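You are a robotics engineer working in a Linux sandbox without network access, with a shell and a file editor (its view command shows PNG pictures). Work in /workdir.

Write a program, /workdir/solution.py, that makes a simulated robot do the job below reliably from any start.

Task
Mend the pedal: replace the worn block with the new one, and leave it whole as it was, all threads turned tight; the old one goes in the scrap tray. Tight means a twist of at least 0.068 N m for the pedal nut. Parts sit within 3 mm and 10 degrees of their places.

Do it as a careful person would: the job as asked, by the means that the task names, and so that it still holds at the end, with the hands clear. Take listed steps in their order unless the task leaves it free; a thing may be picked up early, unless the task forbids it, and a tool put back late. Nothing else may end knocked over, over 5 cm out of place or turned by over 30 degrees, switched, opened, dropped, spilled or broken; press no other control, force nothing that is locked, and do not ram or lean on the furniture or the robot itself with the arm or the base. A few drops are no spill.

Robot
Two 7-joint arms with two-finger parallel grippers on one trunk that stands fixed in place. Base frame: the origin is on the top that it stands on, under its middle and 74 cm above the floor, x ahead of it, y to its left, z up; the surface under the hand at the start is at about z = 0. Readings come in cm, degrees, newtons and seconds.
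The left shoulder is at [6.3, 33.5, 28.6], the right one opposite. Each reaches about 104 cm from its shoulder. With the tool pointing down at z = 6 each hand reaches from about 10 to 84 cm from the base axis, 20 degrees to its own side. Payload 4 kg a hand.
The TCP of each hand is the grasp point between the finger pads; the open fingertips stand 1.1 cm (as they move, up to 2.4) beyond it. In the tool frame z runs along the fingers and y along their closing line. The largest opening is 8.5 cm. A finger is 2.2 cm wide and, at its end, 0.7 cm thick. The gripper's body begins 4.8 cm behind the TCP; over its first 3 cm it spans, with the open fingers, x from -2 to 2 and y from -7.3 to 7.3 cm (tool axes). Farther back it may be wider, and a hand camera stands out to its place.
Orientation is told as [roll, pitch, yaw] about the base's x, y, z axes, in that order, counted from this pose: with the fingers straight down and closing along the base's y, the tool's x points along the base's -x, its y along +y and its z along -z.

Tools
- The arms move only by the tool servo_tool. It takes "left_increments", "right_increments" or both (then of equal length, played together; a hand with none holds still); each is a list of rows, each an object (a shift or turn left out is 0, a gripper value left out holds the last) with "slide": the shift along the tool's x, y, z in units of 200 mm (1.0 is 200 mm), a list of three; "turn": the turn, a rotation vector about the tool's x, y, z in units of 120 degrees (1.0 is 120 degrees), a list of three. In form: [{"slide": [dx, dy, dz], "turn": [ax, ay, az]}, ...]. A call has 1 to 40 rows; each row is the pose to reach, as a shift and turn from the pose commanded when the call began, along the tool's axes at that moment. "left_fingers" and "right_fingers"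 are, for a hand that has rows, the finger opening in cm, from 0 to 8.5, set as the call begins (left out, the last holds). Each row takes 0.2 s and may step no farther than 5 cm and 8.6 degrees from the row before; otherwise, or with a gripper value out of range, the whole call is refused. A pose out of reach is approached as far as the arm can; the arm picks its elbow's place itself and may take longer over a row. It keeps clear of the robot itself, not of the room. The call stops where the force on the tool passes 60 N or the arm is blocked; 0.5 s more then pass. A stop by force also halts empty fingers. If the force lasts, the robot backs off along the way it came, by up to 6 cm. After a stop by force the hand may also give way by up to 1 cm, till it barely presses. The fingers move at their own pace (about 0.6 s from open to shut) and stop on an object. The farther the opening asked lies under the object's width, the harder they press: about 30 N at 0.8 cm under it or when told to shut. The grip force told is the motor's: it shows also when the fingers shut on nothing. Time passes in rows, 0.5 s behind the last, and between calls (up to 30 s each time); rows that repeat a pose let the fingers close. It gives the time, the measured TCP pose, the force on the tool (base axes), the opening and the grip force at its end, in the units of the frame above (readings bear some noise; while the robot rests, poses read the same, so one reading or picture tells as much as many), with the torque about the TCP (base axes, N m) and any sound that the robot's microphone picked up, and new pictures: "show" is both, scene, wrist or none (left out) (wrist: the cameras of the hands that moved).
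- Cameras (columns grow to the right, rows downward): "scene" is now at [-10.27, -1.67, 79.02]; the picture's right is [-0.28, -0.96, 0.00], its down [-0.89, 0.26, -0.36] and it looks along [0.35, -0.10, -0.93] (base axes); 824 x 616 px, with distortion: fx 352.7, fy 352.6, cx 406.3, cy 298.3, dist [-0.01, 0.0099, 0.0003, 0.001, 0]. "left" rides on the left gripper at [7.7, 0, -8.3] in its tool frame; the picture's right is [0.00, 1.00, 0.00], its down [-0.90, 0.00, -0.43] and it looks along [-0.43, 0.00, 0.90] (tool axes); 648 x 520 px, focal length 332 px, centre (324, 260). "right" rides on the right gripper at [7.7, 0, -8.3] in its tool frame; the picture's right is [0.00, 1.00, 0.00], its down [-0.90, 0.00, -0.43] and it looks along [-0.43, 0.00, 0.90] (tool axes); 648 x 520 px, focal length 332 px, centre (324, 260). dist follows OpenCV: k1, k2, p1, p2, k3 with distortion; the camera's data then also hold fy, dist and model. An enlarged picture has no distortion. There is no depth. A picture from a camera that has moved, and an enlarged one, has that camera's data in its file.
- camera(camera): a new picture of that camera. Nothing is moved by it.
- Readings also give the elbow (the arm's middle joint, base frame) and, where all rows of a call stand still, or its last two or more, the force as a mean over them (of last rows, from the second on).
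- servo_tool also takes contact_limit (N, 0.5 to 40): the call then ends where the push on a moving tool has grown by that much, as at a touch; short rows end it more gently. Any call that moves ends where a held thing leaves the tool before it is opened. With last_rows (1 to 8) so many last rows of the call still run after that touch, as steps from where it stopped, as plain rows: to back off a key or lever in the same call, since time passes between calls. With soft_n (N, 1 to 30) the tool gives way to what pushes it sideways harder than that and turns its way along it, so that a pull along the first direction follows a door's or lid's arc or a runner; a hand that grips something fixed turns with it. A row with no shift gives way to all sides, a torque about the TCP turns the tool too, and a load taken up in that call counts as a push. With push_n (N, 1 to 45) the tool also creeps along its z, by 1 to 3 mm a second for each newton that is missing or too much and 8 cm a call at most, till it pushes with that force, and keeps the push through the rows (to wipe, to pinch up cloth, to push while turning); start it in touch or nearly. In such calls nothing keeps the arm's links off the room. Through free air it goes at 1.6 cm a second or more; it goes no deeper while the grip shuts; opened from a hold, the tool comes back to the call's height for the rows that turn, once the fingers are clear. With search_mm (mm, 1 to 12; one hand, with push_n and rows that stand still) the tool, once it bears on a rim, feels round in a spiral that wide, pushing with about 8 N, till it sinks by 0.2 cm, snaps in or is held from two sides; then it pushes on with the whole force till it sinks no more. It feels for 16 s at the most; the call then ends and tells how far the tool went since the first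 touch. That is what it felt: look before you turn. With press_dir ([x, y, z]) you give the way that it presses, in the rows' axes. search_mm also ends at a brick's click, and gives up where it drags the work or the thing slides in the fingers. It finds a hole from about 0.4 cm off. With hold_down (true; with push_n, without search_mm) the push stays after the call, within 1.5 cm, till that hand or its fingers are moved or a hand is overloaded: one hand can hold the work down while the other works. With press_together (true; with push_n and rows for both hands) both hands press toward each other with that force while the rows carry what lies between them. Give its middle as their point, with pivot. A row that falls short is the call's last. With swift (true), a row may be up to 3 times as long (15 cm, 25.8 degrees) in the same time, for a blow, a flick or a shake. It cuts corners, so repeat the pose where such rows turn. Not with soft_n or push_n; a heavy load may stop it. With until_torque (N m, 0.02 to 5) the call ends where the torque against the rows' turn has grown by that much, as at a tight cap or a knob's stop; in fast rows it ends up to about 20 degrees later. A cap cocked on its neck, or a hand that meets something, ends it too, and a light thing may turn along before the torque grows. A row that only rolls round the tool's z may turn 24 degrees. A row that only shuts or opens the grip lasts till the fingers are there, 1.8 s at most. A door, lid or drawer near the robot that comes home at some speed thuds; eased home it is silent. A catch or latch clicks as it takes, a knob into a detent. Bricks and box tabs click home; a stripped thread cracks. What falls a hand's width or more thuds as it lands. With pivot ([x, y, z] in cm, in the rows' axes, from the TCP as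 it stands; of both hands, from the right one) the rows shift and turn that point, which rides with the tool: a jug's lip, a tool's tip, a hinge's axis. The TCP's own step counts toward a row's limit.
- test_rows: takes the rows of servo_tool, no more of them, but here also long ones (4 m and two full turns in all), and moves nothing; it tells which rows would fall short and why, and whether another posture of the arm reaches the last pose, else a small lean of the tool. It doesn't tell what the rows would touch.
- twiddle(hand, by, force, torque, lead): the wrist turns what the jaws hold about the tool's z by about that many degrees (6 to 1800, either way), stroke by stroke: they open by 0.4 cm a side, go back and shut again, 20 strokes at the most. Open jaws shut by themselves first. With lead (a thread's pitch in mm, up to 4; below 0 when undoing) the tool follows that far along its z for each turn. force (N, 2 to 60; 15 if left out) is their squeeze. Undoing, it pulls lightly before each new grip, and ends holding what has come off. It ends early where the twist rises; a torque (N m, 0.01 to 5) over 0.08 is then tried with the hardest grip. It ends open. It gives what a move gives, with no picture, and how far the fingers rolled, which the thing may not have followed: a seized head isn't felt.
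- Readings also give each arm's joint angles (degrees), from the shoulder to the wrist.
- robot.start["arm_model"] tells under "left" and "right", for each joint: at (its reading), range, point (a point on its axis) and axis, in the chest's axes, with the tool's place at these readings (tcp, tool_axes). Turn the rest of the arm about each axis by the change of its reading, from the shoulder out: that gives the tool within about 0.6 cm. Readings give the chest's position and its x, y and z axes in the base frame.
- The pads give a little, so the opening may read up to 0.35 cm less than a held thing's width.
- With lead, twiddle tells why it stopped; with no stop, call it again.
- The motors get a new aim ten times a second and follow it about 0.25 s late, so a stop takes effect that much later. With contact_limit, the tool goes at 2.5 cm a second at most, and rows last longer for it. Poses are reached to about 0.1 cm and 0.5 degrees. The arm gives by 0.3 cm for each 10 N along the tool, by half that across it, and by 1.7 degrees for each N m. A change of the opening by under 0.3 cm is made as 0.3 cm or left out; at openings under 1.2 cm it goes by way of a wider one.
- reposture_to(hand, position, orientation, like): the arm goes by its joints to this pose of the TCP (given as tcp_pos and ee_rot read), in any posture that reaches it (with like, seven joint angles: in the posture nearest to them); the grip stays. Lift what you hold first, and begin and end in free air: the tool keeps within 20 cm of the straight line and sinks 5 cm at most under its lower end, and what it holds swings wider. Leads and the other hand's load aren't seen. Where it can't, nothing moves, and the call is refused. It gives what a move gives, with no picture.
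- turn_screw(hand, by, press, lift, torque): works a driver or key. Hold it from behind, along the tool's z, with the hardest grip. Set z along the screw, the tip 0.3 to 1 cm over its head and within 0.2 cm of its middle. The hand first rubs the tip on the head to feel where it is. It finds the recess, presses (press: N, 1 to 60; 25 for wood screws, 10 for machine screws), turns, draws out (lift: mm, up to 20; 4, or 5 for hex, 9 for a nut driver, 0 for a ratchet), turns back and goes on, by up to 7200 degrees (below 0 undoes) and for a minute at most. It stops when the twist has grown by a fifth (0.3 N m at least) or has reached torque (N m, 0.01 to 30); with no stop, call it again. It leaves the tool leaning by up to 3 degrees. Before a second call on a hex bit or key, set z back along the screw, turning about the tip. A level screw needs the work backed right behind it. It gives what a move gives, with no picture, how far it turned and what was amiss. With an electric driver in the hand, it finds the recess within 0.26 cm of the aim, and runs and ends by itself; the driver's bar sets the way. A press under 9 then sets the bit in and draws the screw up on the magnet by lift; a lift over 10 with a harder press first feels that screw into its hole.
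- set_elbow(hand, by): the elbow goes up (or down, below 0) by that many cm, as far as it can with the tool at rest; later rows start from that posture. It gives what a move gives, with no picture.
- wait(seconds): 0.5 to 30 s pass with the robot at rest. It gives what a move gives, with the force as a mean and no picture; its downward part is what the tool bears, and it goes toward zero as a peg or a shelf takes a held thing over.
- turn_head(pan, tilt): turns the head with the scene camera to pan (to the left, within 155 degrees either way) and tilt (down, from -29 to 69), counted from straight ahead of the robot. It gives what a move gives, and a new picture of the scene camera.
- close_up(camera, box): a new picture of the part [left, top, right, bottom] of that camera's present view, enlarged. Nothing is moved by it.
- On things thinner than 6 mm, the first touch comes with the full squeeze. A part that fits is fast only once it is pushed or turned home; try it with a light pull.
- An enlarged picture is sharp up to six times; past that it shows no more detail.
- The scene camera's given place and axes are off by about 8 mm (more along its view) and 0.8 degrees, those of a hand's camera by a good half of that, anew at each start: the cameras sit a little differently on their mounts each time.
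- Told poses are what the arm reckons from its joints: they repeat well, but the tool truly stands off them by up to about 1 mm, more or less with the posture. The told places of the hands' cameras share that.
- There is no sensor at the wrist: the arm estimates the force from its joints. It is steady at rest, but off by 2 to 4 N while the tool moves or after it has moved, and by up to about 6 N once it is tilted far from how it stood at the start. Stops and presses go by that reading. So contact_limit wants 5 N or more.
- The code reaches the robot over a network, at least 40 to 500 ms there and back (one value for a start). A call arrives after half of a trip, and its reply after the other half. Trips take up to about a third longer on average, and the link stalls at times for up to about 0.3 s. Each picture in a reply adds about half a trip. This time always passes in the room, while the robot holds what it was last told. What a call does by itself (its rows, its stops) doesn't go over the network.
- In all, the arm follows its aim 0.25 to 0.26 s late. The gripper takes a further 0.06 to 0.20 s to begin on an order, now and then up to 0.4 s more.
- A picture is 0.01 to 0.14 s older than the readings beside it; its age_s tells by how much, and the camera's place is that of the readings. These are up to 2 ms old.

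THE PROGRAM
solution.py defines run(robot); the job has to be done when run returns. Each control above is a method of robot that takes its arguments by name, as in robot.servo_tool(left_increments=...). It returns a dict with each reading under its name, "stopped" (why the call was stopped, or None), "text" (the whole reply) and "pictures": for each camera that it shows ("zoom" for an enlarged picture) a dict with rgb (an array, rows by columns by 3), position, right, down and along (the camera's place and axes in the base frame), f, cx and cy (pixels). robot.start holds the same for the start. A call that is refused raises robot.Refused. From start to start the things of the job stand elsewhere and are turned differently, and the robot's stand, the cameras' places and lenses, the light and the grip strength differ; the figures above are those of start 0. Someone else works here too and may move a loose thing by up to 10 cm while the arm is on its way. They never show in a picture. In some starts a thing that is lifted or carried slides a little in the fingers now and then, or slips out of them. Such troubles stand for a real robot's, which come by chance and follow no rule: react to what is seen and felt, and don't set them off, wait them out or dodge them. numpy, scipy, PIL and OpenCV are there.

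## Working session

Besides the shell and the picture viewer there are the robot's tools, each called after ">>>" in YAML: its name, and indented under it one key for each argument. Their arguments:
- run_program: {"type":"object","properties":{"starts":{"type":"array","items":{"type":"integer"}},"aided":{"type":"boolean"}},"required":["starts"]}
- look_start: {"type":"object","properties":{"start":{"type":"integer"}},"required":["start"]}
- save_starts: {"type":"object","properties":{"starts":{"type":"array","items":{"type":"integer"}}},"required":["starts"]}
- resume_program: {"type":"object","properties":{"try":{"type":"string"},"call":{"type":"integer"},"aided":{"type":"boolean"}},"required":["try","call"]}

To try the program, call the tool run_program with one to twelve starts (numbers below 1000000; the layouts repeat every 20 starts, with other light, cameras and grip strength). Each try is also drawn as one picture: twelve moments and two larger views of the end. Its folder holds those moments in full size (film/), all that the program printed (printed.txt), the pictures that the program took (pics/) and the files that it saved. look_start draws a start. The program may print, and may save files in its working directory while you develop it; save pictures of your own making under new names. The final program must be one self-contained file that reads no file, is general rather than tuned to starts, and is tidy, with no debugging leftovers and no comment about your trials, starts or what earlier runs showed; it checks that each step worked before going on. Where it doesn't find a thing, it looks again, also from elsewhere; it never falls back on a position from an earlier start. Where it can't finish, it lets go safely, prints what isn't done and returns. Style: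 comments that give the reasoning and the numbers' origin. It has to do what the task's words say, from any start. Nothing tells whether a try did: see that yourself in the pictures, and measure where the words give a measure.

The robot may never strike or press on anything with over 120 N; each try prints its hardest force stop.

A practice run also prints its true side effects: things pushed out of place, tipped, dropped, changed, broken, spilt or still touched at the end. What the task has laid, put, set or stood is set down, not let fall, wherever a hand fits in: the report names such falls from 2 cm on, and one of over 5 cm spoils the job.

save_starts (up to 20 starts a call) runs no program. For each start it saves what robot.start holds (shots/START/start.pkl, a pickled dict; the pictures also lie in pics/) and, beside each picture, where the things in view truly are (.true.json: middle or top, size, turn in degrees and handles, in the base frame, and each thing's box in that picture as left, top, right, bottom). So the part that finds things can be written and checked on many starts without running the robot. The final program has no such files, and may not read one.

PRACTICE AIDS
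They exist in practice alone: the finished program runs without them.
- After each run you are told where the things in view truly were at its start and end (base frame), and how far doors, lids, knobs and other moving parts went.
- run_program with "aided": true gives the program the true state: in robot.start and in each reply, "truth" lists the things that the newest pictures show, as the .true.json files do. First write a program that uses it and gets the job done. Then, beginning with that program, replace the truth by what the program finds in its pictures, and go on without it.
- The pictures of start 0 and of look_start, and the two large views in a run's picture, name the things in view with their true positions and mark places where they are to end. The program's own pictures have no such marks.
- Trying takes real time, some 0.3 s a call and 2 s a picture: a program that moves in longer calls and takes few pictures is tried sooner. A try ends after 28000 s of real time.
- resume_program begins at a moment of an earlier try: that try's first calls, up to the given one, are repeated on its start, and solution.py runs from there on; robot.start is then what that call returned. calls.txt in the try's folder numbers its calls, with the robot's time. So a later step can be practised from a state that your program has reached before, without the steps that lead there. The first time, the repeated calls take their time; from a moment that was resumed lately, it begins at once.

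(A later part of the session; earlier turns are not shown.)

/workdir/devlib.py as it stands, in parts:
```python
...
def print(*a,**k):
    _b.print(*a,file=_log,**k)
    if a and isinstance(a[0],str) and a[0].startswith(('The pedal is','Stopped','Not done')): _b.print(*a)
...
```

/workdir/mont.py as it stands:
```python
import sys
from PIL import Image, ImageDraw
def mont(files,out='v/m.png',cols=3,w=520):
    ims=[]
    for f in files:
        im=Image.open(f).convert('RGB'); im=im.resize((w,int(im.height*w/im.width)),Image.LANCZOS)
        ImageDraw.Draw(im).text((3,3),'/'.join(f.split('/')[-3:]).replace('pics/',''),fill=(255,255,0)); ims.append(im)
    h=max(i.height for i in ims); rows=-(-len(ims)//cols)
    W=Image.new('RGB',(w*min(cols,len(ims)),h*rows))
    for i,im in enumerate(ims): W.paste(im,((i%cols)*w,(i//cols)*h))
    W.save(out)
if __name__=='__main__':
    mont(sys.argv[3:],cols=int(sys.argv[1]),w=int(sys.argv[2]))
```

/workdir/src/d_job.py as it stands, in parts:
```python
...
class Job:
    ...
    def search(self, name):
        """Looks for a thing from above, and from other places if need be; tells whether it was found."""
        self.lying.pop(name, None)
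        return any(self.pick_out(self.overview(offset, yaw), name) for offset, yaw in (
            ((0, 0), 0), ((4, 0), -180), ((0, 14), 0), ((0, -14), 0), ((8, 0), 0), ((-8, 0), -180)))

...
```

```bash
cd /workdir; grep -n 'DROPPED' runs/058_start113/log.txt | head -2; n=$(grep -n 'DROPPED' runs/058_start113/log.txt | head -1 | cut -d: -f1); sed -n "$((n-32)),$((n+3))p" runs/058_start113/log.txt | cut -c1-260; echo ======; n=$(grep -n 'DROPPED' runs/058_start7/log.txt | tail -1 | cut -d: -f1); sed -n "$((n-36)),$((n+3))p" runs/058_start7/log.txt | cut -c1-260; cat devlib.py
```

```text
246:[ 663.5] DROPPED end plate: p [28.55  8.12 14.32] yaw -91.9 tilt -1.1 w 2.37 F [0.7 1.3 5.7] el [22.0, -16.09, 63.61]  
      in hand [0.03 0.06 1.34] rot [-0.2 -0.2 -0.3] -> [0.03 0.01 1.32] rot [-0.3 -0.2 -0.2] q 0.93 truth end plate foot~[ 0.04 -0.02  1.33] t1 (hand tilt -0)
   STOPPED AGAIN 14.61 after 15.24
[ 614.7] lowered end plate: over home 0.10: p [28.62  7.95 14.61] yaw -89.2 tilt 0.5 w 3.31 F [-0.9  0.3  1.5] el [22.4, -17.09, 63.91]  end plate [28.6, 8.0, 13.4] y-89 t1 | pedal body [28.6, 8.0, 7.5] y-90 t0
[ 614.7] seated end plate: over home 0.10: p [28.62  7.95 14.61] yaw -89.2 tilt 0.5 w 3.31 F [-0.9  0.3  1.5] el [22.4, -17.09, 63.91]  end plate [28.6, 8.0, 13.4] y-89 t1 | pedal body [28.6, 8.0, 7.5] y-90 t0
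      fit#87 PEDAL q 1.00 seen 0.82 at [28.63  7.95  0.9 ] yaw 0.3 tilt 0.0
      pedal truth pedal body [28.6, 8.0, 7.5] y-90 t0
[ 625.0] closed on end plate: p [28.64  8.   14.46] yaw -89.8 tilt -0.0 w 3.31 F [0.2 0.  0.9] el [22.5, -16.7, 63.7]  
[ 627.9] lifted end plate: p [28.67  8.   17.06] yaw -89.7 tilt 0.0 w 3.35 F [ 0.9 -0.4 -1.3] el [21.7, -17.81, 64.5]  end plate [28.6, 7.9, 16.0] y-90 t1 | pedal body [28.6, 8.0, 7.5] y-90 t0
      fit#88 PLATE q 0.95 seen 0.81 at [28.69  7.97 15.79] yaw -89.6 tilt 0.2
      in hand [-0.05 -0.    1.26] rot [-0.1 -0.  -0.1] -> [-0.03  0.02  1.27] rot [-0.2  0.  -0.1] q 0.95 truth end plate foot~[-0.1  -0.07  1.31] t1 (hand tilt 0)
INJECT carry end plate end plate foot~[-0.1  -0.07  1.31] t1 (hand tilt 0) w 3.35 628
   spot for end plate [  23.    22.     3.2 -120.    -0. ] need 2
   SLID end plate [-0.1  -0.07  1.06] t1 -> [-0.08 -0.07  0.56] t11 at 632.4 (held 4.5 s)
      fit#89 PLATE q 0.32 seen 0.83 at [22.94 21.75  3.32] yaw -120.8 tilt 0.5
      in hand [-0.03  0.02  1.27] rot [-0.2  0.  -0.1] -> [-0.28  0.08  1.24] rot [-0.2  0.1  0.8] q 0.32 truth end plate foot~[-0.08 -0.07  0.71] t11 (hand tilt 0)
      fit#90 PLATE q 0.51 seen 0.80 at [22.98 21.91  3.8 ] yaw -122.1 tilt 0.7
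   SLIDSEEN end plate [-0.12  0.04  0.76] rot [-0.4  0.3  2.1] q 0.51 after 0.32 end plate foot~[-0.08 -0.07  0.71] t11 (hand tilt 0)
      fit#91 PLATE q 0.57 seen 0.80 at [22.99 21.94  3.84] yaw -122.5 tilt 1.0
      in hand [-0.12  0.04  0.76] rot [-0.4  0.3  2.1] -> [-0.09  0.04  0.78] rot [-0.6  0.3  2.5] q 0.57 truth end plate foot~[-0.09 -0.07  0.77] t11 (hand tilt 0)
      fit#92 PLATE q 0.54 seen 0.80 at [22.98 21.93  3.81] yaw -122.4 tilt 0.9
   SLIDSEEN end plate [-0.11  0.03  0.81] rot [-0.6  0.2  2.4] q 0.54 after 0.57 end plate foot~[-0.09 -0.07  0.77] t11 (hand tilt 0)
      fit#93 PEDAL q 1.00 seen 0.71 at [28.61  7.95  0.9 ] yaw 0.4 tilt 0.0
      pedal truth pedal body [28.6, 8.0, 7.5] y-90 t0
      fit#94 PLATE q 0.61 seen 0.80 at [28.7   7.84 18.09] yaw -92.0 tilt 0.8
      in hand [-0.09  0.04  0.78] rot [-0.6  0.3  2.5] -> [-0.11  0.01  0.79] rot [-0.9  0.3  2.5] q 0.61 truth end plate foot~[-0.05 -0.09  0.73] t11 (hand tilt -0)
      fit#95 PLATE q 0.60 seen 0.80 at [28.7   7.83 18.07] yaw -92.0 tilt 0.8
   SLIDSEEN end plate [-0.12  0.01  0.81] rot [-0.9  0.1  2.5] q 0.60 after 0.61 end plate foot~[-0.05 -0.09  0.73] t11 (hand tilt -0)
[ 646.6] lowered end plate: over home 0.91: p [28.6   8.09 14.9 ] yaw -92.3 tilt -0.1 w 3.35 F [0.4 1.  1.1] el [22.1, -16.8, 63.9]  end plate [28.6, 8.0, 14.3] y-95 t11 | pedal body [28.6, 8.0, 7.5] y-90 t0
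   STOP stopped in row 2 (right hand): it sank and bears again, or is held from two sides; the commanded pose is now the measured one
[ 655.0] searched end plate: over home 0.66: p [28.31  8.13 14.65] yaw -91.9 tilt -0.8 w 3.31 F [0.8 1.1 6.3] el [22.11, -16.4, 63.7]  end plate [28.3, 8.0, 14.1] y-95 t13 | pedal body [28.6, 8.0, 7.5] y-90 t0
   SLID end plate [-0.12 -0.01  0.55] t13 -> [-0.17 -1.04 -0.59] t90 at 663.5 (held 35.6 s)
   STOP stopped in row 2 (right hand): the held thing left the tool; the commanded pose is now the measured one
[ 663.5] DROPPED end plate: p [28.55  8.12 14.32] yaw -91.9 tilt -1.1 w 2.37 F [0.7 1.3 5.7] el [22.0, -16.09, 63.61]  
   MOVED rubber block [28.6 11.2  9.4] -> [28.4 11.2 14.3] y-84 t3 at 667.0 tcp [28.64, 8.13, 19.35]
   MOVED end plate [27.5  8.  14.9] -> [27.6  8.  19.9] y-93 t87 at 667.0 tcp [28.64, 8.13, 19.35]
   MOVED worn block [28.6  4.7  9.4] -> [28.6  4.7 14.3] y-90 t3 at 667.0 tcp [28.64, 8.13, 19.35]
======
      truth end plate [29.1, -12.6, 0.7] y-125 t10
      fit#88 PLATE q 0.34 seen 0.96 at [23.5  18.01 14.22] yaw 90.5 tilt 2.1
      fit#89 PLATE q 0.46 seen 0.96 at [23.35 18.06 14.2 ] yaw -90.1 tilt 26.1
      truth end plate [29.1, -12.6, 0.7] y-125 t10
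   grasp end plate [  29.4  -13.1    0.9 -125.9    0. ] 0.0 0 merit 3.6
      fit#90 PLATE q 0.74 seen 0.95 at [ 28.91 -12.76   0.1 ] yaw 56.1 tilt 4.0
      fit#91 PLATE q 0.94 seen 0.95 at [ 29.01 -12.67   0.42] yaw 55.7 tilt 8.9
      truth end plate [29.1, -12.6, 0.7] y-125 t10
      fit#92 PLATE q 0.46 seen 0.95 at [ 28.89 -12.87   0.12] yaw 56.6 tilt 5.2
      fit#93 PLATE q 0.96 seen 0.95 at [ 29.07 -12.64   0.57] yaw 55.4 tilt 9.8
      truth end plate [29.1, -12.6, 0.7] y-125 t10
[ 517.9] touched ground, error 0.03: p [ 29.03 -12.67   2.1 ] yaw -124.7 tilt -0.1 w 5.04 F [-0.7  0.3  0.4] el [25.4, -19.59, 63.5]  
[ 519.8] closed on end plate: p [ 29.13 -12.63   2.33] yaw -124.8 tilt 0.1 w 3.40 F [-0.2  0.4  3.9] el [25.41, -20.12, 63.6]  
      fit#94 PLATE q 0.39 seen 0.90 at [ 28.85 -12.88   2.32] yaw -124.9 tilt 0.4
      in hand [-0.06  0.    2.29] rot [-0.2 -0.1 -0.2] -> [-0.3  -0.01  2.27] rot [-0.2  0.2  0.1] q 0.39 truth end plate foot~[-0.06  0.01  1.74] t9 (hand tilt 0)
      fit#95 PLATE q 0.58 seen 0.84 at [ 29.   -12.74   2.74] yaw -125.2 tilt 5.7
   SLIDSEEN end plate [-0.1   0.03  1.85] rot [-0.5  5.5  0.4] q 0.58 after 0.39 end plate foot~[-0.06  0.01  1.74] t9 (hand tilt 0)
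INJECT carry end plate end plate foot~[-0.06  0.01  1.74] t9 (hand tilt 0) w 3.40 522
   spot for end plate [ 29.1 -12.8   2.4 -90.   -5.5] need 2
      fit#96 PLATE q 0.58 seen 0.83 at [ 29.16 -13.1    2.14] yaw -90.3 tilt 0.7
      in hand [-0.1   0.03  1.85] rot [-0.5  5.5  0.4] -> [-0.16  0.03  1.79] rot [-0.7  5.2  0.4] q 0.58 truth end plate foot~[-0.08 -0.04  1.67] t12 (hand tilt -6)
      fit#97 PLATE q 0.62 seen 0.83 at [ 29.16 -13.11   2.14] yaw -90.3 tilt 1.6
   SLIDSEEN end plate [-0.17  0.03  1.78] rot [-0.7  4.2  0.4] q 0.62 after 0.58 end plate foot~[-0.08 -0.04  1.67] t12 (hand tilt -6)
      fit#98 PLATE q 0.60 seen 0.83 at [ 29.19 -13.09   2.19] yaw -90.4 tilt 1.1
      in hand [-0.16  0.03  1.79] rot [-0.7  5.2  0.4] -> [-0.13  0.03  1.77] rot [-0.9  4.9  0.5] q 0.60 truth end plate foot~[-0.07  0.05  1.7 ] t12 (hand tilt -6)
      fit#99 PLATE q 0.64 seen 0.83 at [ 29.19 -13.11   2.16] yaw -90.4 tilt 1.7
   SLIDSEEN end plate [-0.15  0.03  1.8 ] rot [-0.9  4.2  0.5] q 0.64 after 0.60 end plate foot~[-0.07  0.05  1.7 ] t12 (hand tilt -6)
      fit#100 PEDAL q 0.93 seen 0.82 at [23.54 18.04  0.94] yaw 0.3 tilt 0.0
      pedal truth pedal body [23.5, 18.0, 7.5] y-90 t0
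      fit#101 PLATE q 0.60 seen 0.83 at [23.49 17.87 16.99] yaw -90.3 tilt 4.9
      in hand [-0.13  0.03  1.77] rot [-0.9  4.9  0.5] -> [-0.16  0.02  1.74] rot [-1.1  4.7  0.5] q 0.60 truth end plate foot~[-0.13  0.02  1.58] t14 (hand tilt -0)
      fit#102 PLATE q 0.62 seen 0.83 at [23.49 17.86 16.98] yaw -90.2 tilt 4.3
   SLIDSEEN end plate [-0.17  0.02  1.75] rot [-1.1  4.1  0.5] q 0.62 after 0.60 end plate foot~[-0.13  0.02  1.58] t14 (hand tilt -0)
[ 540.9] lowered end plate: over home 0.77: p [23.46 18.34 15.75] yaw -90.4 tilt -4.8 w 3.35 F [-1.2 -0.8 -1. ] el [21.09, -8.01, 58.9]  end plate [23.5, 18.1, 14.2] y-92 t13 | pedal body [23.5, 18.0, 7.5] y-90 t0
   SLID end plate [-0.11  0.04  1.56] t13 -> [-0.17 -0.99  0.61] t90 at 542.5 (held 20.6 s)
   STOP stopped in row 2 (right hand): the held thing left the tool; the commanded pose is now the measured one
[ 542.5] DROPPED end plate: p [23.39 18.41 15.5 ] yaw -90.4 tilt -4.7 w 2.28 F [-2.7 -2.7  2.4] el [21.09, -7.8, 58.8]  
   MOVED end plate [22.4 18.2 14.9] -> [23.4 18.2 17.7] y-90 t90 at 545.1 tcp [23.44, 18.4, 19.45]
   MOVED end plate [23.4 18.2 17.7] -> [23.2 18.2 15.8] y-90 t90 at 548.8 tcp [29.48, 18.08, 32.96]
      fit#103 PLATE q 0.31 seen 1.00 at [31.32 -0.7   0.94] yaw 97.1 tilt 1.2
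import numpy as np, cv2, pickle
class _Dev:
    def __init__(s): s.n=0; s.job=None; s.save=True; s.truth={}; s.quiet=False
    def name(s,kind):
        for k,v in s.g.items():
            if v is kind: return k
        return 'kind'
    def overlay(s,view,kind,T):
        put=s.g['put']
        im=view.rgb.astype(np.uint8).copy()
        im[view.hidden>0.5]=(im[view.hidden>0.5]*0.75+[0,0,50]).astype(np.uint8)
        for o in kind.outlines:
            cv2.polylines(im,[cv2.convexHull((view.project(put(T,o.points))*16).astype(np.int32))],True,(0,255,0),1,cv2.LINE_AA,4)
        e=view.edges(kind,T,3);e=e[e[:,6]>0]
        px=view.project(put(T,e[:,:3]))-view.misses(e,T)[:,None]*e[:,3:5]
        for g in px: cv2.circle(im,tuple((g*16).astype(int)),18,(255,0,255),-1,cv2.LINE_AA,4)
        return im
    def fit(s,views,kind,r):
        if s.quiet: return
        s.n+=1;T=r.pose
        tilt=np.degrees(np.arccos(np.clip(T[2,2],-1,1)))
        print('      fit#%d %s q %.2f seen %.2f at %s yaw %.1f tilt %.1f'%(s.n,s.name(kind),r.quality,r.seen,np.round(T[:3,3],2),np.degrees(np.arctan2(T[1,0],T[0,0])),tilt))
        if s.save:
            cv2.imwrite('f%03d_%s.jpg'%(s.n,s.name(kind)),s.overlay(views[-1],kind,T)[...,::-1],[1,80])
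    def reply(s,rep):
        for t in rep.get('truth') or []:
            if t['name'] in('ped scrap',):continue
            s.truth.setdefault(t['name'],{})
        s.last=rep.get('truth') or getattr(s,'last',[])
    def tr(s,*names):
        return ' | '.join('%s %s y%d t%d'%(t['name'],t['centre'],t['yaw'],t['tilt']) for t in getattr(s,'last',[]) if 'centre' in t and any(n in t['name'] for n in names))
    def say(s,tag,*names):
        h=s.job.hand;r=h.reply
        print('[%6.1f] %s: p %s yaw %.1f tilt %.1f w %.2f F %s el %s  %s'%(r['clock'],tag,np.round(h.place,2),h.yaw,h.tilt,h.width,np.round(h.force,1),r['right_elbow'],s.tr(*names)))
DEV=_Dev();DEV.g=globals()
def _got(s,rep): s.reply(rep); return rep
def _keep(s,pic):
    s.k=getattr(s,'k',0)+1;j=s.job
    pickle.dump(dict(pic={k:v for k,v in pic.items() if k!='rgb'},jpg=cv2.imencode('.png',pic['rgb'])[1],tool=j.hand.pose,w=j.hand.width,mount=j.mount.copy(),cast=j.cast,pedal=j.pedal.copy(),held=j.held,in_hand=j.in_hand,lying=dict(j.lying),truth=getattr(s,'last',[]),fit=s.n+1),open('k%03d_f%03d.pkl'%(s.k,s.n+1),'wb'))
def _rel(s,tool,T):
    L=np.linalg.inv(tool)@T;R=L[:3,:3]@np.diag([-1,1,-1.])
    return '%s rot %s'%(np.round(L[:3,3],2),np.round(Rotation.from_matrix(R).as_euler('ZYX',degrees=True)[::-1],1))
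def _bare(s,view,pixels,marks):
    im=s.g['sample'](view.rgb,pixels).astype(np.uint8);im2=im.copy();im2[marks]=im2[marks]//2+np.uint8([100,0,100])
    s.b=getattr(s,'b',0)+1;cv2.imwrite('bare%d.png'%s.b,cv2.resize(np.vstack([im,im2])[...,::-1],None,fx=2,fy=2))
def _fail(s):
    import traceback;print(traceback.format_exc()[-900:])
    s.reply(s.job.robot.camera(camera='scene'));print(s.tr(''))
_Dev.got=_got;_Dev.keep=_keep;_Dev.rel=_rel;_Dev.bare=_bare;_Dev.fail=_fail

def _reply(s,rep):
    new=rep.get('truth') or []
    if not new: return
    s.last=new;j=s.job
    seen=s.__dict__.setdefault('seen',{});cnt={}
    for t in new:
        if 'centre' not in t: continue
        c=np.array(t['centre']);n=t['name']
        if n=='pedal nut' or (j and j.held and j.held.split()[-1] in n and n!='rubber block'): seen.pop(n,None);continue
        if n in seen and np.linalg.norm(seen[n]-c)>1.0 and 'clock' in rep: print('   MOVED %s %s -> %s y%d t%d at %.1f tcp %s'%(n,seen[n],c,t['yaw'],t['tilt'],rep['clock'],rep.get('right_tcp_pos')))
        seen[n]=c
    if j and j.held and 'right_tcp_pos' in rep:
        key={'cap':'pedal cap'}.get(j.held,'pedal nut' if 'nut' in j.held else j.held)
        c=[t for t in new if t['name']==key]
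        if c:
            t=min(c,key=lambda t:np.linalg.norm(np.array(t['centre'])-j.hand.place))
            L=s.g['put'](np.linalg.inv(j.hand.pose),t['centre'])
            if getattr(s,'grip',(None,))[0]==j.held and (np.linalg.norm(L-s.grip[1])>0.3 or abs(t['tilt']-s.grip[2])>2.5 and abs(j.hand.tilt)<2):
                print('   SLID %s %s t%d -> %s t%d at %.1f (held %.1f s)'%(j.held,np.round(s.grip[1],2),s.grip[2],np.round(L,2),t['tilt'],rep['clock'],rep['clock']-s.t0))
            if getattr(s,'grip',(None,))[0]!=j.held: s.t0=rep['clock']
            s.grip=(j.held,L,t['tilt'])
    elif j and not j.held: s.grip=(None,)
_Dev.reply=_reply
def _fail(s):
    import traceback;print(traceback.format_exc()[-500:])
    s.job.robot.wait(seconds=2);s.reply(s.job.robot.camera(camera='scene'));print(s.tr('block','plate','nut','cap'))
    s.end()
_Dev.fail=_fail

def _end(s): print(' '*3000+'.')
def _held_truth(s):
    j=s.job;key={'cap':'pedal cap'}.get(j.held,'pedal nut' if 'nut' in j.held else j.held)
    c=[t for t in getattr(s,'last',[]) if t['name']==key]
    if not c: return ''
    t=min(c,key=lambda t:np.linalg.norm(np.array(t['centre'])-j.hand.place))
    L=s.g['put'](np.linalg.inv(j.hand.pose),t['centre']);L[2]+=s.g['KINDS'][j.held].height/2
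    return '%s foot~%s t%d (hand tilt %.0f)'%(key,np.round(L,2),t['tilt'],j.hand.tilt)
_Dev.end=_end;_Dev.held_truth=_held_truth;_Dev.before=lambda s,hand,rows,options:None

def _trouble(s):
    import traceback;t=traceback.format_exc().split('\n');print('   TROUBLE',' <- '.join(l.split(' in ')[-1] for l in t[::-1] if l.strip().startswith('File')),t[-2])
_Dev.trouble=_trouble
import builtins as _b
_log=open('log.txt','w',buffering=1)
def print(*a,**k):
    _b.print(*a,file=_log,**k)
    if a and isinstance(a[0],str) and a[0].startswith(('The pedal is','Stopped','Not done')): _b.print(*a)
_Dev.end=lambda s:None
```

```bash
cd /workdir; cat runs/05[3-8]_*/log.txt runs/04[0-9]_*/log.txt 2>/dev/null | grep -E '^      in hand .*truth end plate' | python3 -c "
import sys,re,collections
import numpy as np
d=collections.defaultdict(list)
for l in sys.stdin:
    m=re.search(r' q ([\d.]+) truth .* t(\d+) \(hand tilt (-?\d+)',l)
    if m and abs(int(m[3]))<=1: d[min(int(m[2]),15)].append(float(m[1]))
for k in sorted(d): print(k,len(d[k]),np.percentile(d[k],[0,2,10,50,100]).round(2))
"; ls runs/058_start130/*.jpg | head -60 | tr '\n' ' '; cat ed.py build.py
```

```text
0 205 [0.63 0.85 0.88 0.9  1.  ]
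1 149 [0.33 0.7  0.86 0.89 0.98]
2 26 [0.82 0.84 0.87 0.92 0.97]
3 4 [0.6  0.61 0.67 0.87 0.94]
4 6 [0.39 0.43 0.58 0.88 0.92]
5 2 [0.43 0.43 0.45 0.52 0.62]
7 1 [0.79 0.79 0.79 0.79 0.79]
9 1 [0.39 0.39 0.39 0.39 0.39]
11 3 [0.32 0.33 0.37 0.57 0.61]
14 1 [0.6 0.6 0.6 0.6 0.6]
15 58 [0.32 0.88 0.88 0.9  1.  ]
runs/058_start130/f001_CAPPED_PEDAL.jpg runs/058_start130/f002_CAPPED_PEDAL.jpg runs/058_start130/f003_CAPPED_PEDAL.jpg runs/058_start130/f004_CAPPED_PEDAL.jpg runs/058_start130/f005_CAPPED_PEDAL.jpg runs/058_start130/f006_CAPPED_PEDAL.jpg runs/058_start130/f007_CAPPED_PEDAL.jpg runs/058_start130/f008_CAPPED_PEDAL.jpg runs/058_start130/f009_CAPPED_PEDAL.jpg runs/058_start130/f010_CAPPED_PEDAL.jpg runs/058_start130/f011_CAPPED_PEDAL.jpg runs/058_start130/f012_kind.jpg runs/058_start130/f013_CAPPED_PEDAL.jpg runs/058_start130/f014_kind.jpg runs/058_start130/f015_CAPPED_PEDAL.jpg runs/058_start130/f016_kind.jpg runs/058_start130/f017_CAPPED_PEDAL.jpg runs/058_start130/f018_kind.jpg runs/058_start130/f019_CAPPED_PEDAL.jpg runs/058_start130/f020_kind.jpg runs/058_start130/f021_BOARD.jpg runs/058_start130/f022_LEAFLET.jpg runs/058_start130/f023_TRAY.jpg runs/058_start130/f024_BLOCK.jpg runs/058_start130/f025_BLOCK.jpg runs/058_start130/f026_PEDAL.jpg runs/058_start130/f027_CAP.jpg runs/058_start130/f028_CAP.jpg runs/058_start130/f029_CAP.jpg runs/058_start130/f030_CAP.jpg runs/058_start130/f031_TRAY.jpg runs/058_start130/f032_BLOCK.jpg runs/058_start130/f033_BLOCK.jpg runs/058_start130/f034_PEDAL.jpg runs/058_start130/f035_NUT.jpg runs/058_start130/f036_NUT.jpg runs/058_start130/f037_NUT.jpg runs/058_start130/f038_TRAY.jpg runs/058_start130/f039_BLOCK.jpg runs/058_start130/f040_BLOCK.jpg runs/058_start130/f041_PEDAL.jpg runs/058_start130/f042_NUT.jpg runs/058_start130/f043_NUT.jpg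 runs/058_start130/f044_NUT.jpg runs/058_start130/f045_NUT.jpg runs/058_start130/f046_PEDAL.jpg runs/058_start130/f047_PLATE.jpg runs/058_start130/f048_PLATE.jpg runs/058_start130/f049_PLATE.jpg runs/058_start130/f050_PEDAL.jpg runs/058_start130/f051_PLATE.jpg runs/058_start130/f052_PEDAL.jpg runs/058_start130/f053_PLATE.jpg runs/058_start130/f054_PLATE.jpg runs/058_start130/f055_PLATE.jpg runs/058_start130/f056_PLATE.jpg runs/058_start130/f057_PEDAL.jpg runs/058_start130/f058_PLATE.jpg runs/058_start130/f059_PLATE.jpg runs/058_start130/f060_PLATE.jpg A,B,C,D='src/a_geometry.py','src/b_vision.py','src/c_hand.py','src/d_job.py'
def sub(path, old, new):
    s=open(path).read()
    assert s.count(old)==1, (s.count(old), old)
    open(path,'w').write(s.replace(old,new))
def between(path, a, b, new):
    s=open(path).read()
    assert s.count(a)==1, (s.count(a), a)
    i=s.index(a); j=s.index(b,i+1) if b else len(s)
    open(path,'w').write(s[:i]+new+s[j:])
import sys,glob
final=len(sys.argv)>1 and sys.argv[1]=='final'
src=''.join(open(f).read() for f in sorted(glob.glob('src/*.py')))
out=[]
for l in src.split('\n'):
    if l.endswith('#dev'):
        if not final: out.append(l)
    elif l.endswith('#final'):
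        if final: out.append(l[:-6].rstrip())
    else: out.append(l)
s='\n'.join(out)
if not final: s+='\n'+open('devlib.py').read()
if len(sys.argv)>2: s+='\n'+open(sys.argv[2]).read()
compile(s,'solution.py','exec')
open('solution.py','w').write(s)
print('built',len(out),'lines')
```

```bash
cd /workdir; python3 mont.py 3 520 runs/058_start130/f046_PEDAL.jpg runs/058_start130/f047_PLATE.jpg runs/058_start130/f050_PEDAL.jpg runs/058_start130/f051_PLATE.jpg; ls runs/053_start*/ -d; cat shots/0/pics/*scene*.true.json 2>/dev/null | head -c 3000; ls shots/0 shots/0/*
```

```text
runs/053_start0/
runs/053_start10/
runs/053_start11/
runs/053_start16/
runs/053_start17/
runs/053_start2/
{"time_s": 0.0, "things": [{"name": "rubber block", "centre": [23.5, 11.3, 9.4], "size": [2.4, 2.4, 7.6], "yaw": -90.0, "tilt": 0, "foot_top_z": [5.6, 13.2], "box": [294, 282, 317, 304]}, {"name": "new block", "centre": [31.2, 9.4, 4.7], "size": [2.4, 2.4, 7.6], "yaw": -78.0, "tilt": 0, "foot_top_z": [0.9, 8.5], "box": [302, 255, 321, 274]}, {"name": "end plate", "centre": [23.5, 8.0, 13.3], "size": [9.2, 3.4, 0.3], "yaw": -90.0, "tilt": 0, "foot_top_z": [13.2, 13.5], "box": [294, 270, 338, 291]}, {"name": "pedal nut", "centre": [23.5, 11.3, 14.0], "size": [1.0, 1.2, 1.1], "yaw": -90.0, "tilt": 0, "foot_top_z": [13.5, 14.6], "box": [297, 281, 303, 287]}, {"name": "pedal nut", "centre": [23.5, 4.7, 14.0], "size": [1.0, 1.2, 1.1], "yaw": -90.0, "tilt": 0, "foot_top_z": [13.5, 14.6], "box": [329, 272, 334, 278]}, {"name": "pedal cap", "centre": [23.5, 8.0, 14.2], "size": [2.6, 2.6, 1.4], "yaw": -90.0, "tilt": 0, "foot_top_z": [13.5, 14.9], "box": [308, 272, 322, 286]}, {"name": "worn block", "centre": [23.5, 4.7, 9.4], "size": [2.4, 2.4, 7.6], "yaw": -90.0, "tilt": 0, "foot_top_z": [5.6, 13.2],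 "box": [329, 270, 345, 296]}, {"name": "ped scrap", "top": [23.0, -8.5, 1.3], "size": [10.4, 11.4], "yaw": -90.0}, {"name": "pedal leaflet", "centre": [51.1, 2.3, 13.3], "size": [42.0, 19.3, 26.5], "yaw": -91.0, "tilt": 0, "foot_top_z": [0.0, 26.5], "box": [190, 84, 413, 254]}, {"name": "scrap tray", "centre": [23.0, -8.5, 2.3], "size": [11.0, 12.0, 2.8], "yaw": -90.0, "tilt": 0, "foot_top_z": [0.9, 3.7], "box": [368, 253, 425, 311]}, {"name": "pedal body", "centre": [23.5, 8.0, 7.5], "size": [10.0, 8.0, 13.2], "yaw": -90.0, "tilt": 0, "foot_top_z": [0.9, 14.2], "box": [305, 277, 353, 322]}]}shots/0/start.pkl

shots/0:
pics
start.pkl

shots/0/pics:
000_left.json
000_left.png
000_left.true.json
000_right.json
000_right.png
000_right.true.json
000_scene.json
000_scene.png
000_scene.true.json
```

View /workdir/v/m.png

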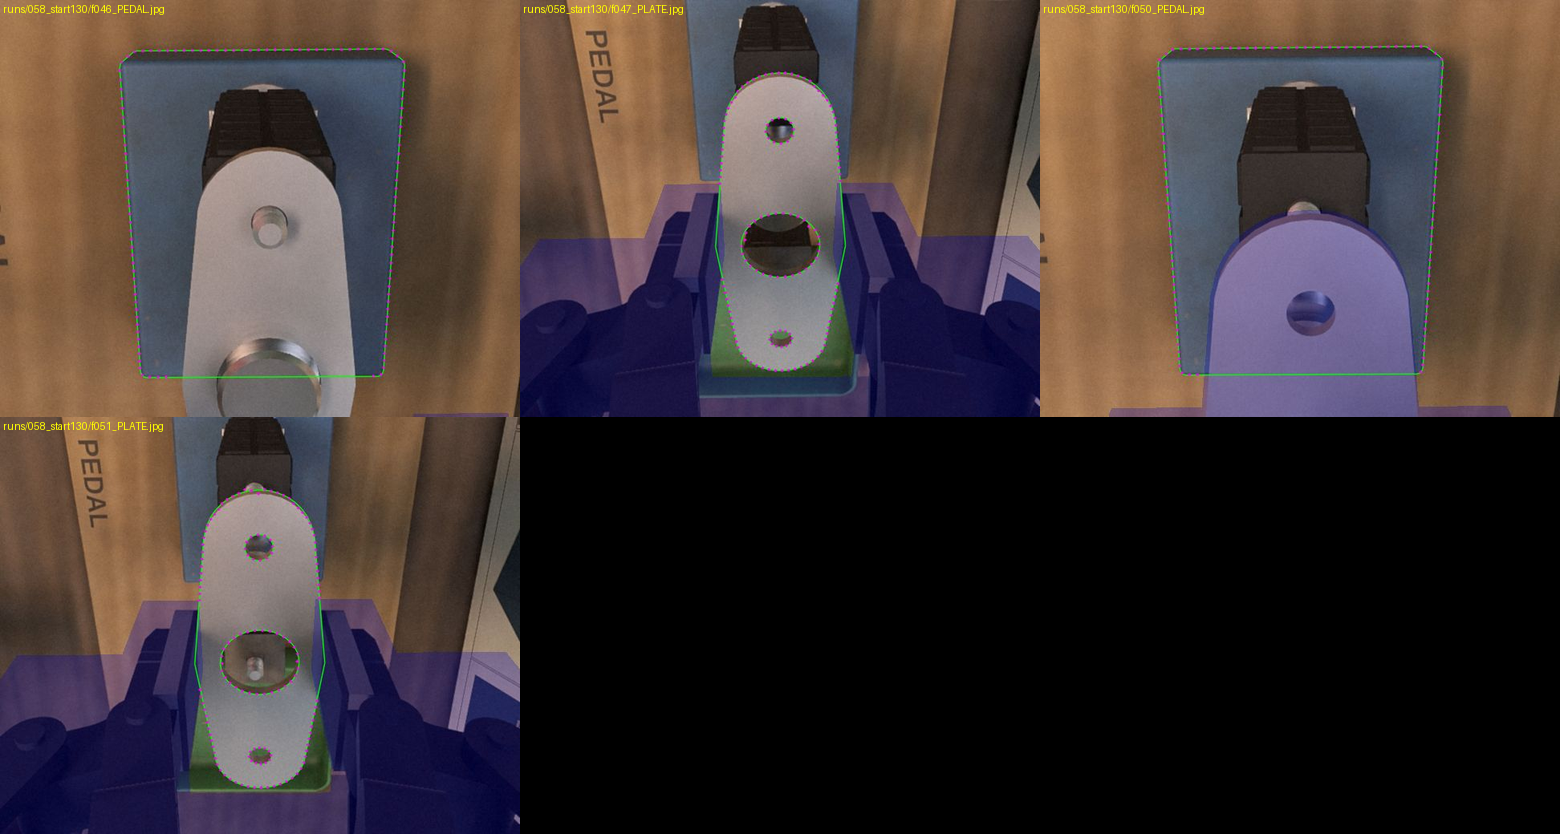

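```bash
cd /workdir; grep -n -E 'lifted|closed on|PEDAL q' runs/053_start0/log.txt | sed -n 1,30p | cut -c1-110; ls runs/053_start0/film | head -20
```

```text
1:      fit#1 CAPPED_PEDAL q 0.49 seen 0.64 at [37.32 -9.06  1.94] yaw -13.4 tilt 1.1
2:      fit#2 CAPPED_PEDAL q 0.95 seen 0.62 at [23.53  7.67  0.53] yaw 1.1 tilt 0.6
3:      fit#3 CAPPED_PEDAL q 0.37 seen 0.65 at [39.12 15.51  0.8 ] yaw 45.5 tilt 0.3
4:      fit#4 CAPPED_PEDAL q 0.37 seen 0.72 at [45.27 13.35  0.6 ] yaw 26.5 tilt 0.1
5:      fit#5 CAPPED_PEDAL q 0.26 seen 0.72 at [44.86  4.75  0.63] yaw 24.9 tilt 0.1
7:      fit#6 CAPPED_PEDAL q 0.89 seen 0.77 at [23.32  7.87  1.01] yaw -0.5 tilt 0.2
8:      fit#7 CAPPED_PEDAL q 0.30 seen 0.58 at [39.54 -6.59  0.59] yaw -45.6 tilt 0.1
9:      fit#8 CAPPED_PEDAL q 0.22 seen 0.65 at [40.58 15.53  0.18] yaw 51.7 tilt 0.1
10:      fit#9 CAPPED_PEDAL q 0.36 seen 0.73 at [45.72 13.24  0.26] yaw -1.8 tilt 0.1
11:      fit#10 CAPPED_PEDAL q 0.88 seen 0.65 at [23.31  7.82  1.35] yaw -0.6 tilt 0.3
13:      fit#12 CAPPED_PEDAL q 0.97 seen 0.81 at [23.36  8.18  1.29] yaw -0.6 tilt 0.4
15:      fit#14 CAPPED_PEDAL q 0.96 seen 0.65 at [23.65  8.19  1.37] yaw -0.6 tilt 0.3
17:      fit#16 CAPPED_PEDAL q 1.00 seen 0.89 at [23.69  7.81  1.28] yaw -0.5 tilt 0.4
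19:      fit#18 CAPPED_PEDAL q 0.99 seen 0.88 at [23.34  8.17  1.32] yaw -0.6 tilt 0.5
33:      fit#25 PEDAL q 1.00 seen 0.82 at [23.48  7.99  0.93] yaw 0.0 tilt 0.0
35:[  49.8] closed on cap: p [23.48  7.97 16.04] yaw -90.2 tilt 0.3 w 2.60 F [-0.6 -0.4  2.4] el [13.69, -15.2
37:[  52.3] lifted cap: p [23.5   8.02 18.27] yaw -90.2 tilt 0.3 w 2.60 F [-0.3 -0.3  0. ] el [13.3, -16.3, 66
56:      fit#34 PEDAL q 1.00 seen 0.83 at [23.5   8.    0.93] yaw -0.0 tilt 0.0
80:      fit#41 PEDAL q 1.00 seen 0.71 at [23.51  7.94  0.93] yaw 0.2 tilt 0.0
103:      fit#48 PEDAL q 1.00 seen 0.82 at [23.54  7.95  0.93] yaw 0.2 tilt 0.0
105:[ 396.7] closed on end plate: p [23.55  7.91 14.94] yaw -89.5 tilt 0.1 w 3.40 F [ 0.3 -0.1  1.3] el [19.81
106:[ 399.4] lifted end plate: p [23.57  7.92 17.49] yaw -89.5 tilt 0.2 w 3.40 F [-0.5 -1.2  0.1] el [19.11, -
120:      fit#54 PEDAL q 1.00 seen 0.83 at [23.55  7.94  0.93] yaw 0.2 tilt 0.0
122:[ 429.2] closed on worn block: p [23.56  4.64 13.6 ] yaw -90.1 tilt -0.1 w 2.32 F [ 0.2 -0.   1.5] el [20.
123:[ 433.3] lifted worn block: p [23.52  4.64 23.79] yaw -90.1 tilt -0.1 w 2.32 F [ 0.6 -1.4  0.7] el [16.98,
196:[ 469.3] closed on worn block: p [ 22.87 -10.35   5.62] yaw -90.3 tilt -0.4 w 2.32 F [0.7 0.2 2.4] el [20.
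269:[ 569.7] closed on worn block: p [ 20.7  -10.81   5.51] yaw -267.7 tilt -0.1 w 2.32 F [-0.1 -1.2  5.3] el 
313:[ 610.0] closed on worn block: p [20.58 -6.75  3.71] yaw 24.1 tilt -0.7 w 2.32 F [-0.6  0.   5.8] el [24.2
346:[ 666.2] closed on worn block: p [26.3  -8.09  3.72] yaw -179.8 tilt 0.1 w 2.32 F [ 0.3 -0.5  5.1] el [21.
375:[ 702.2] closed on worn block: p [23.27 -7.26  3.71] yaw 27.0 tilt -0.1 w 2.32 F [-0.3 -0.2  4.8] el [28.3
00_0s.png
01_39s.png
02_78s.png
03_127s.png
04_181s.png
05_255s.png
06_360s.png
07_491s.png
08_645s.png
09_751s.png
10_852s.png
11_926s.png
```

```bash
cd /workdir; python3 - <<'E'
from PIL import Image
import glob
print(Image.open('runs/053_start0/film/07_491s.png').size)
E
python3 mont.py 2 780 runs/053_start0/f054_PEDAL.jpg runs/053_start0/film/07_491s.png
```

```text
(640, 400)
```

View /workdir/v/m.png

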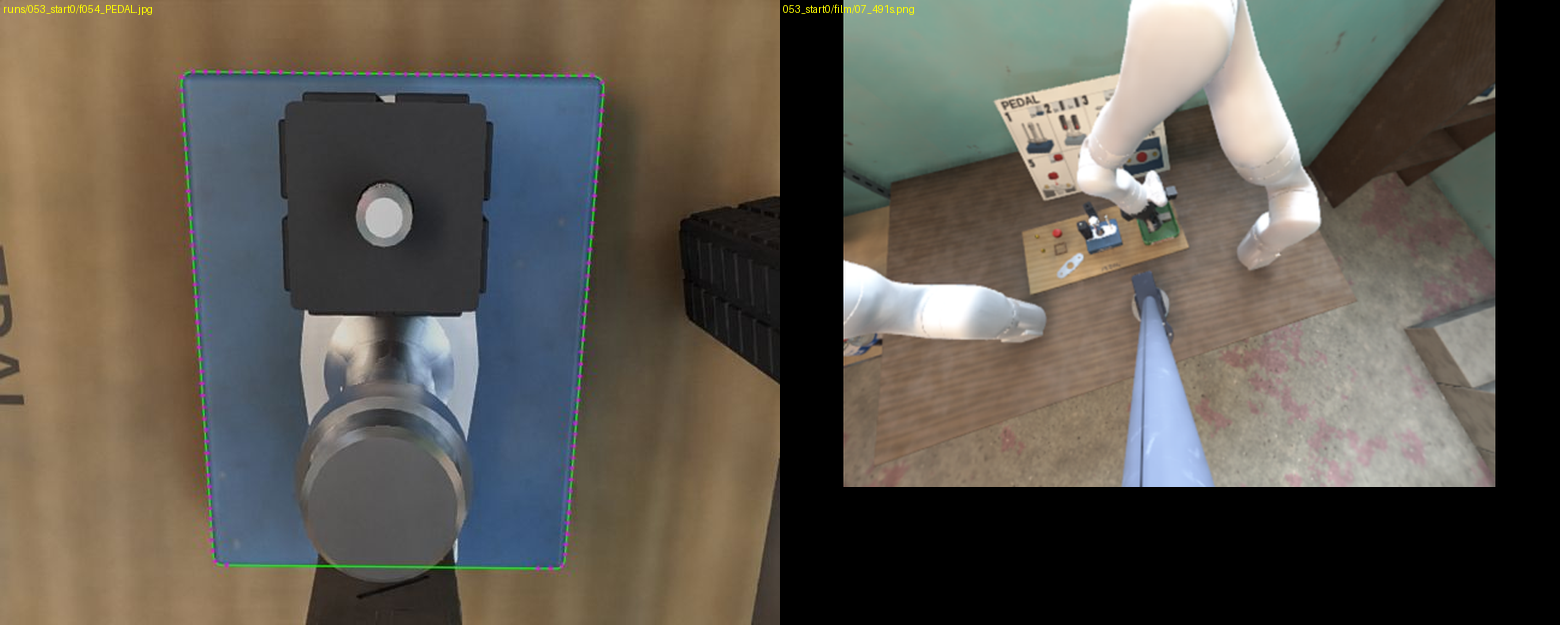

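```bash
cd /workdir; ls runs/058_start19 | grep -v -E '^(f|k)[0-9]' ; cat runs/058_start19/printed.txt | tail -20 | cut -c1-400; cat rep.sh rep2.sh
```

```text
bare1.png
bare2.png
bare3.png
calls.txt
film
film.png
log.txt
pics
printed.txt
solution.py
The pedal is fine
#!/bin/bash
# notable lines of a run
for d in runs/$1_start*; do echo "== $d: $(grep -c 'fit#' $d/log.txt) fits; $(tail -1 $d/calls.txt)"; grep -E 'SLID|DROPPED|STOP|SHORT|unreachable|searched|TROUBLE|Stopped|Not done|mended|Error|untangled|DRAG |INJECT' $d/log.txt | cut -c1-${2:-170} | head -${3:-25}; done
#!/bin/bash
for d in runs/$1_start*; do echo "== ${d#runs/}: $(tail -1 $d/calls.txt)"; grep -E 'SLID |MOVED|DROPPED|STOP |SHORT|searched|TROUBLE|Stopped|Not done|Error|DRAG ' $d/log.txt | grep -v 'SLID.* t0 -> .* t[012] at\|FALSE' | cut -c1-${2:-130} | head -${3:-12}; done
```

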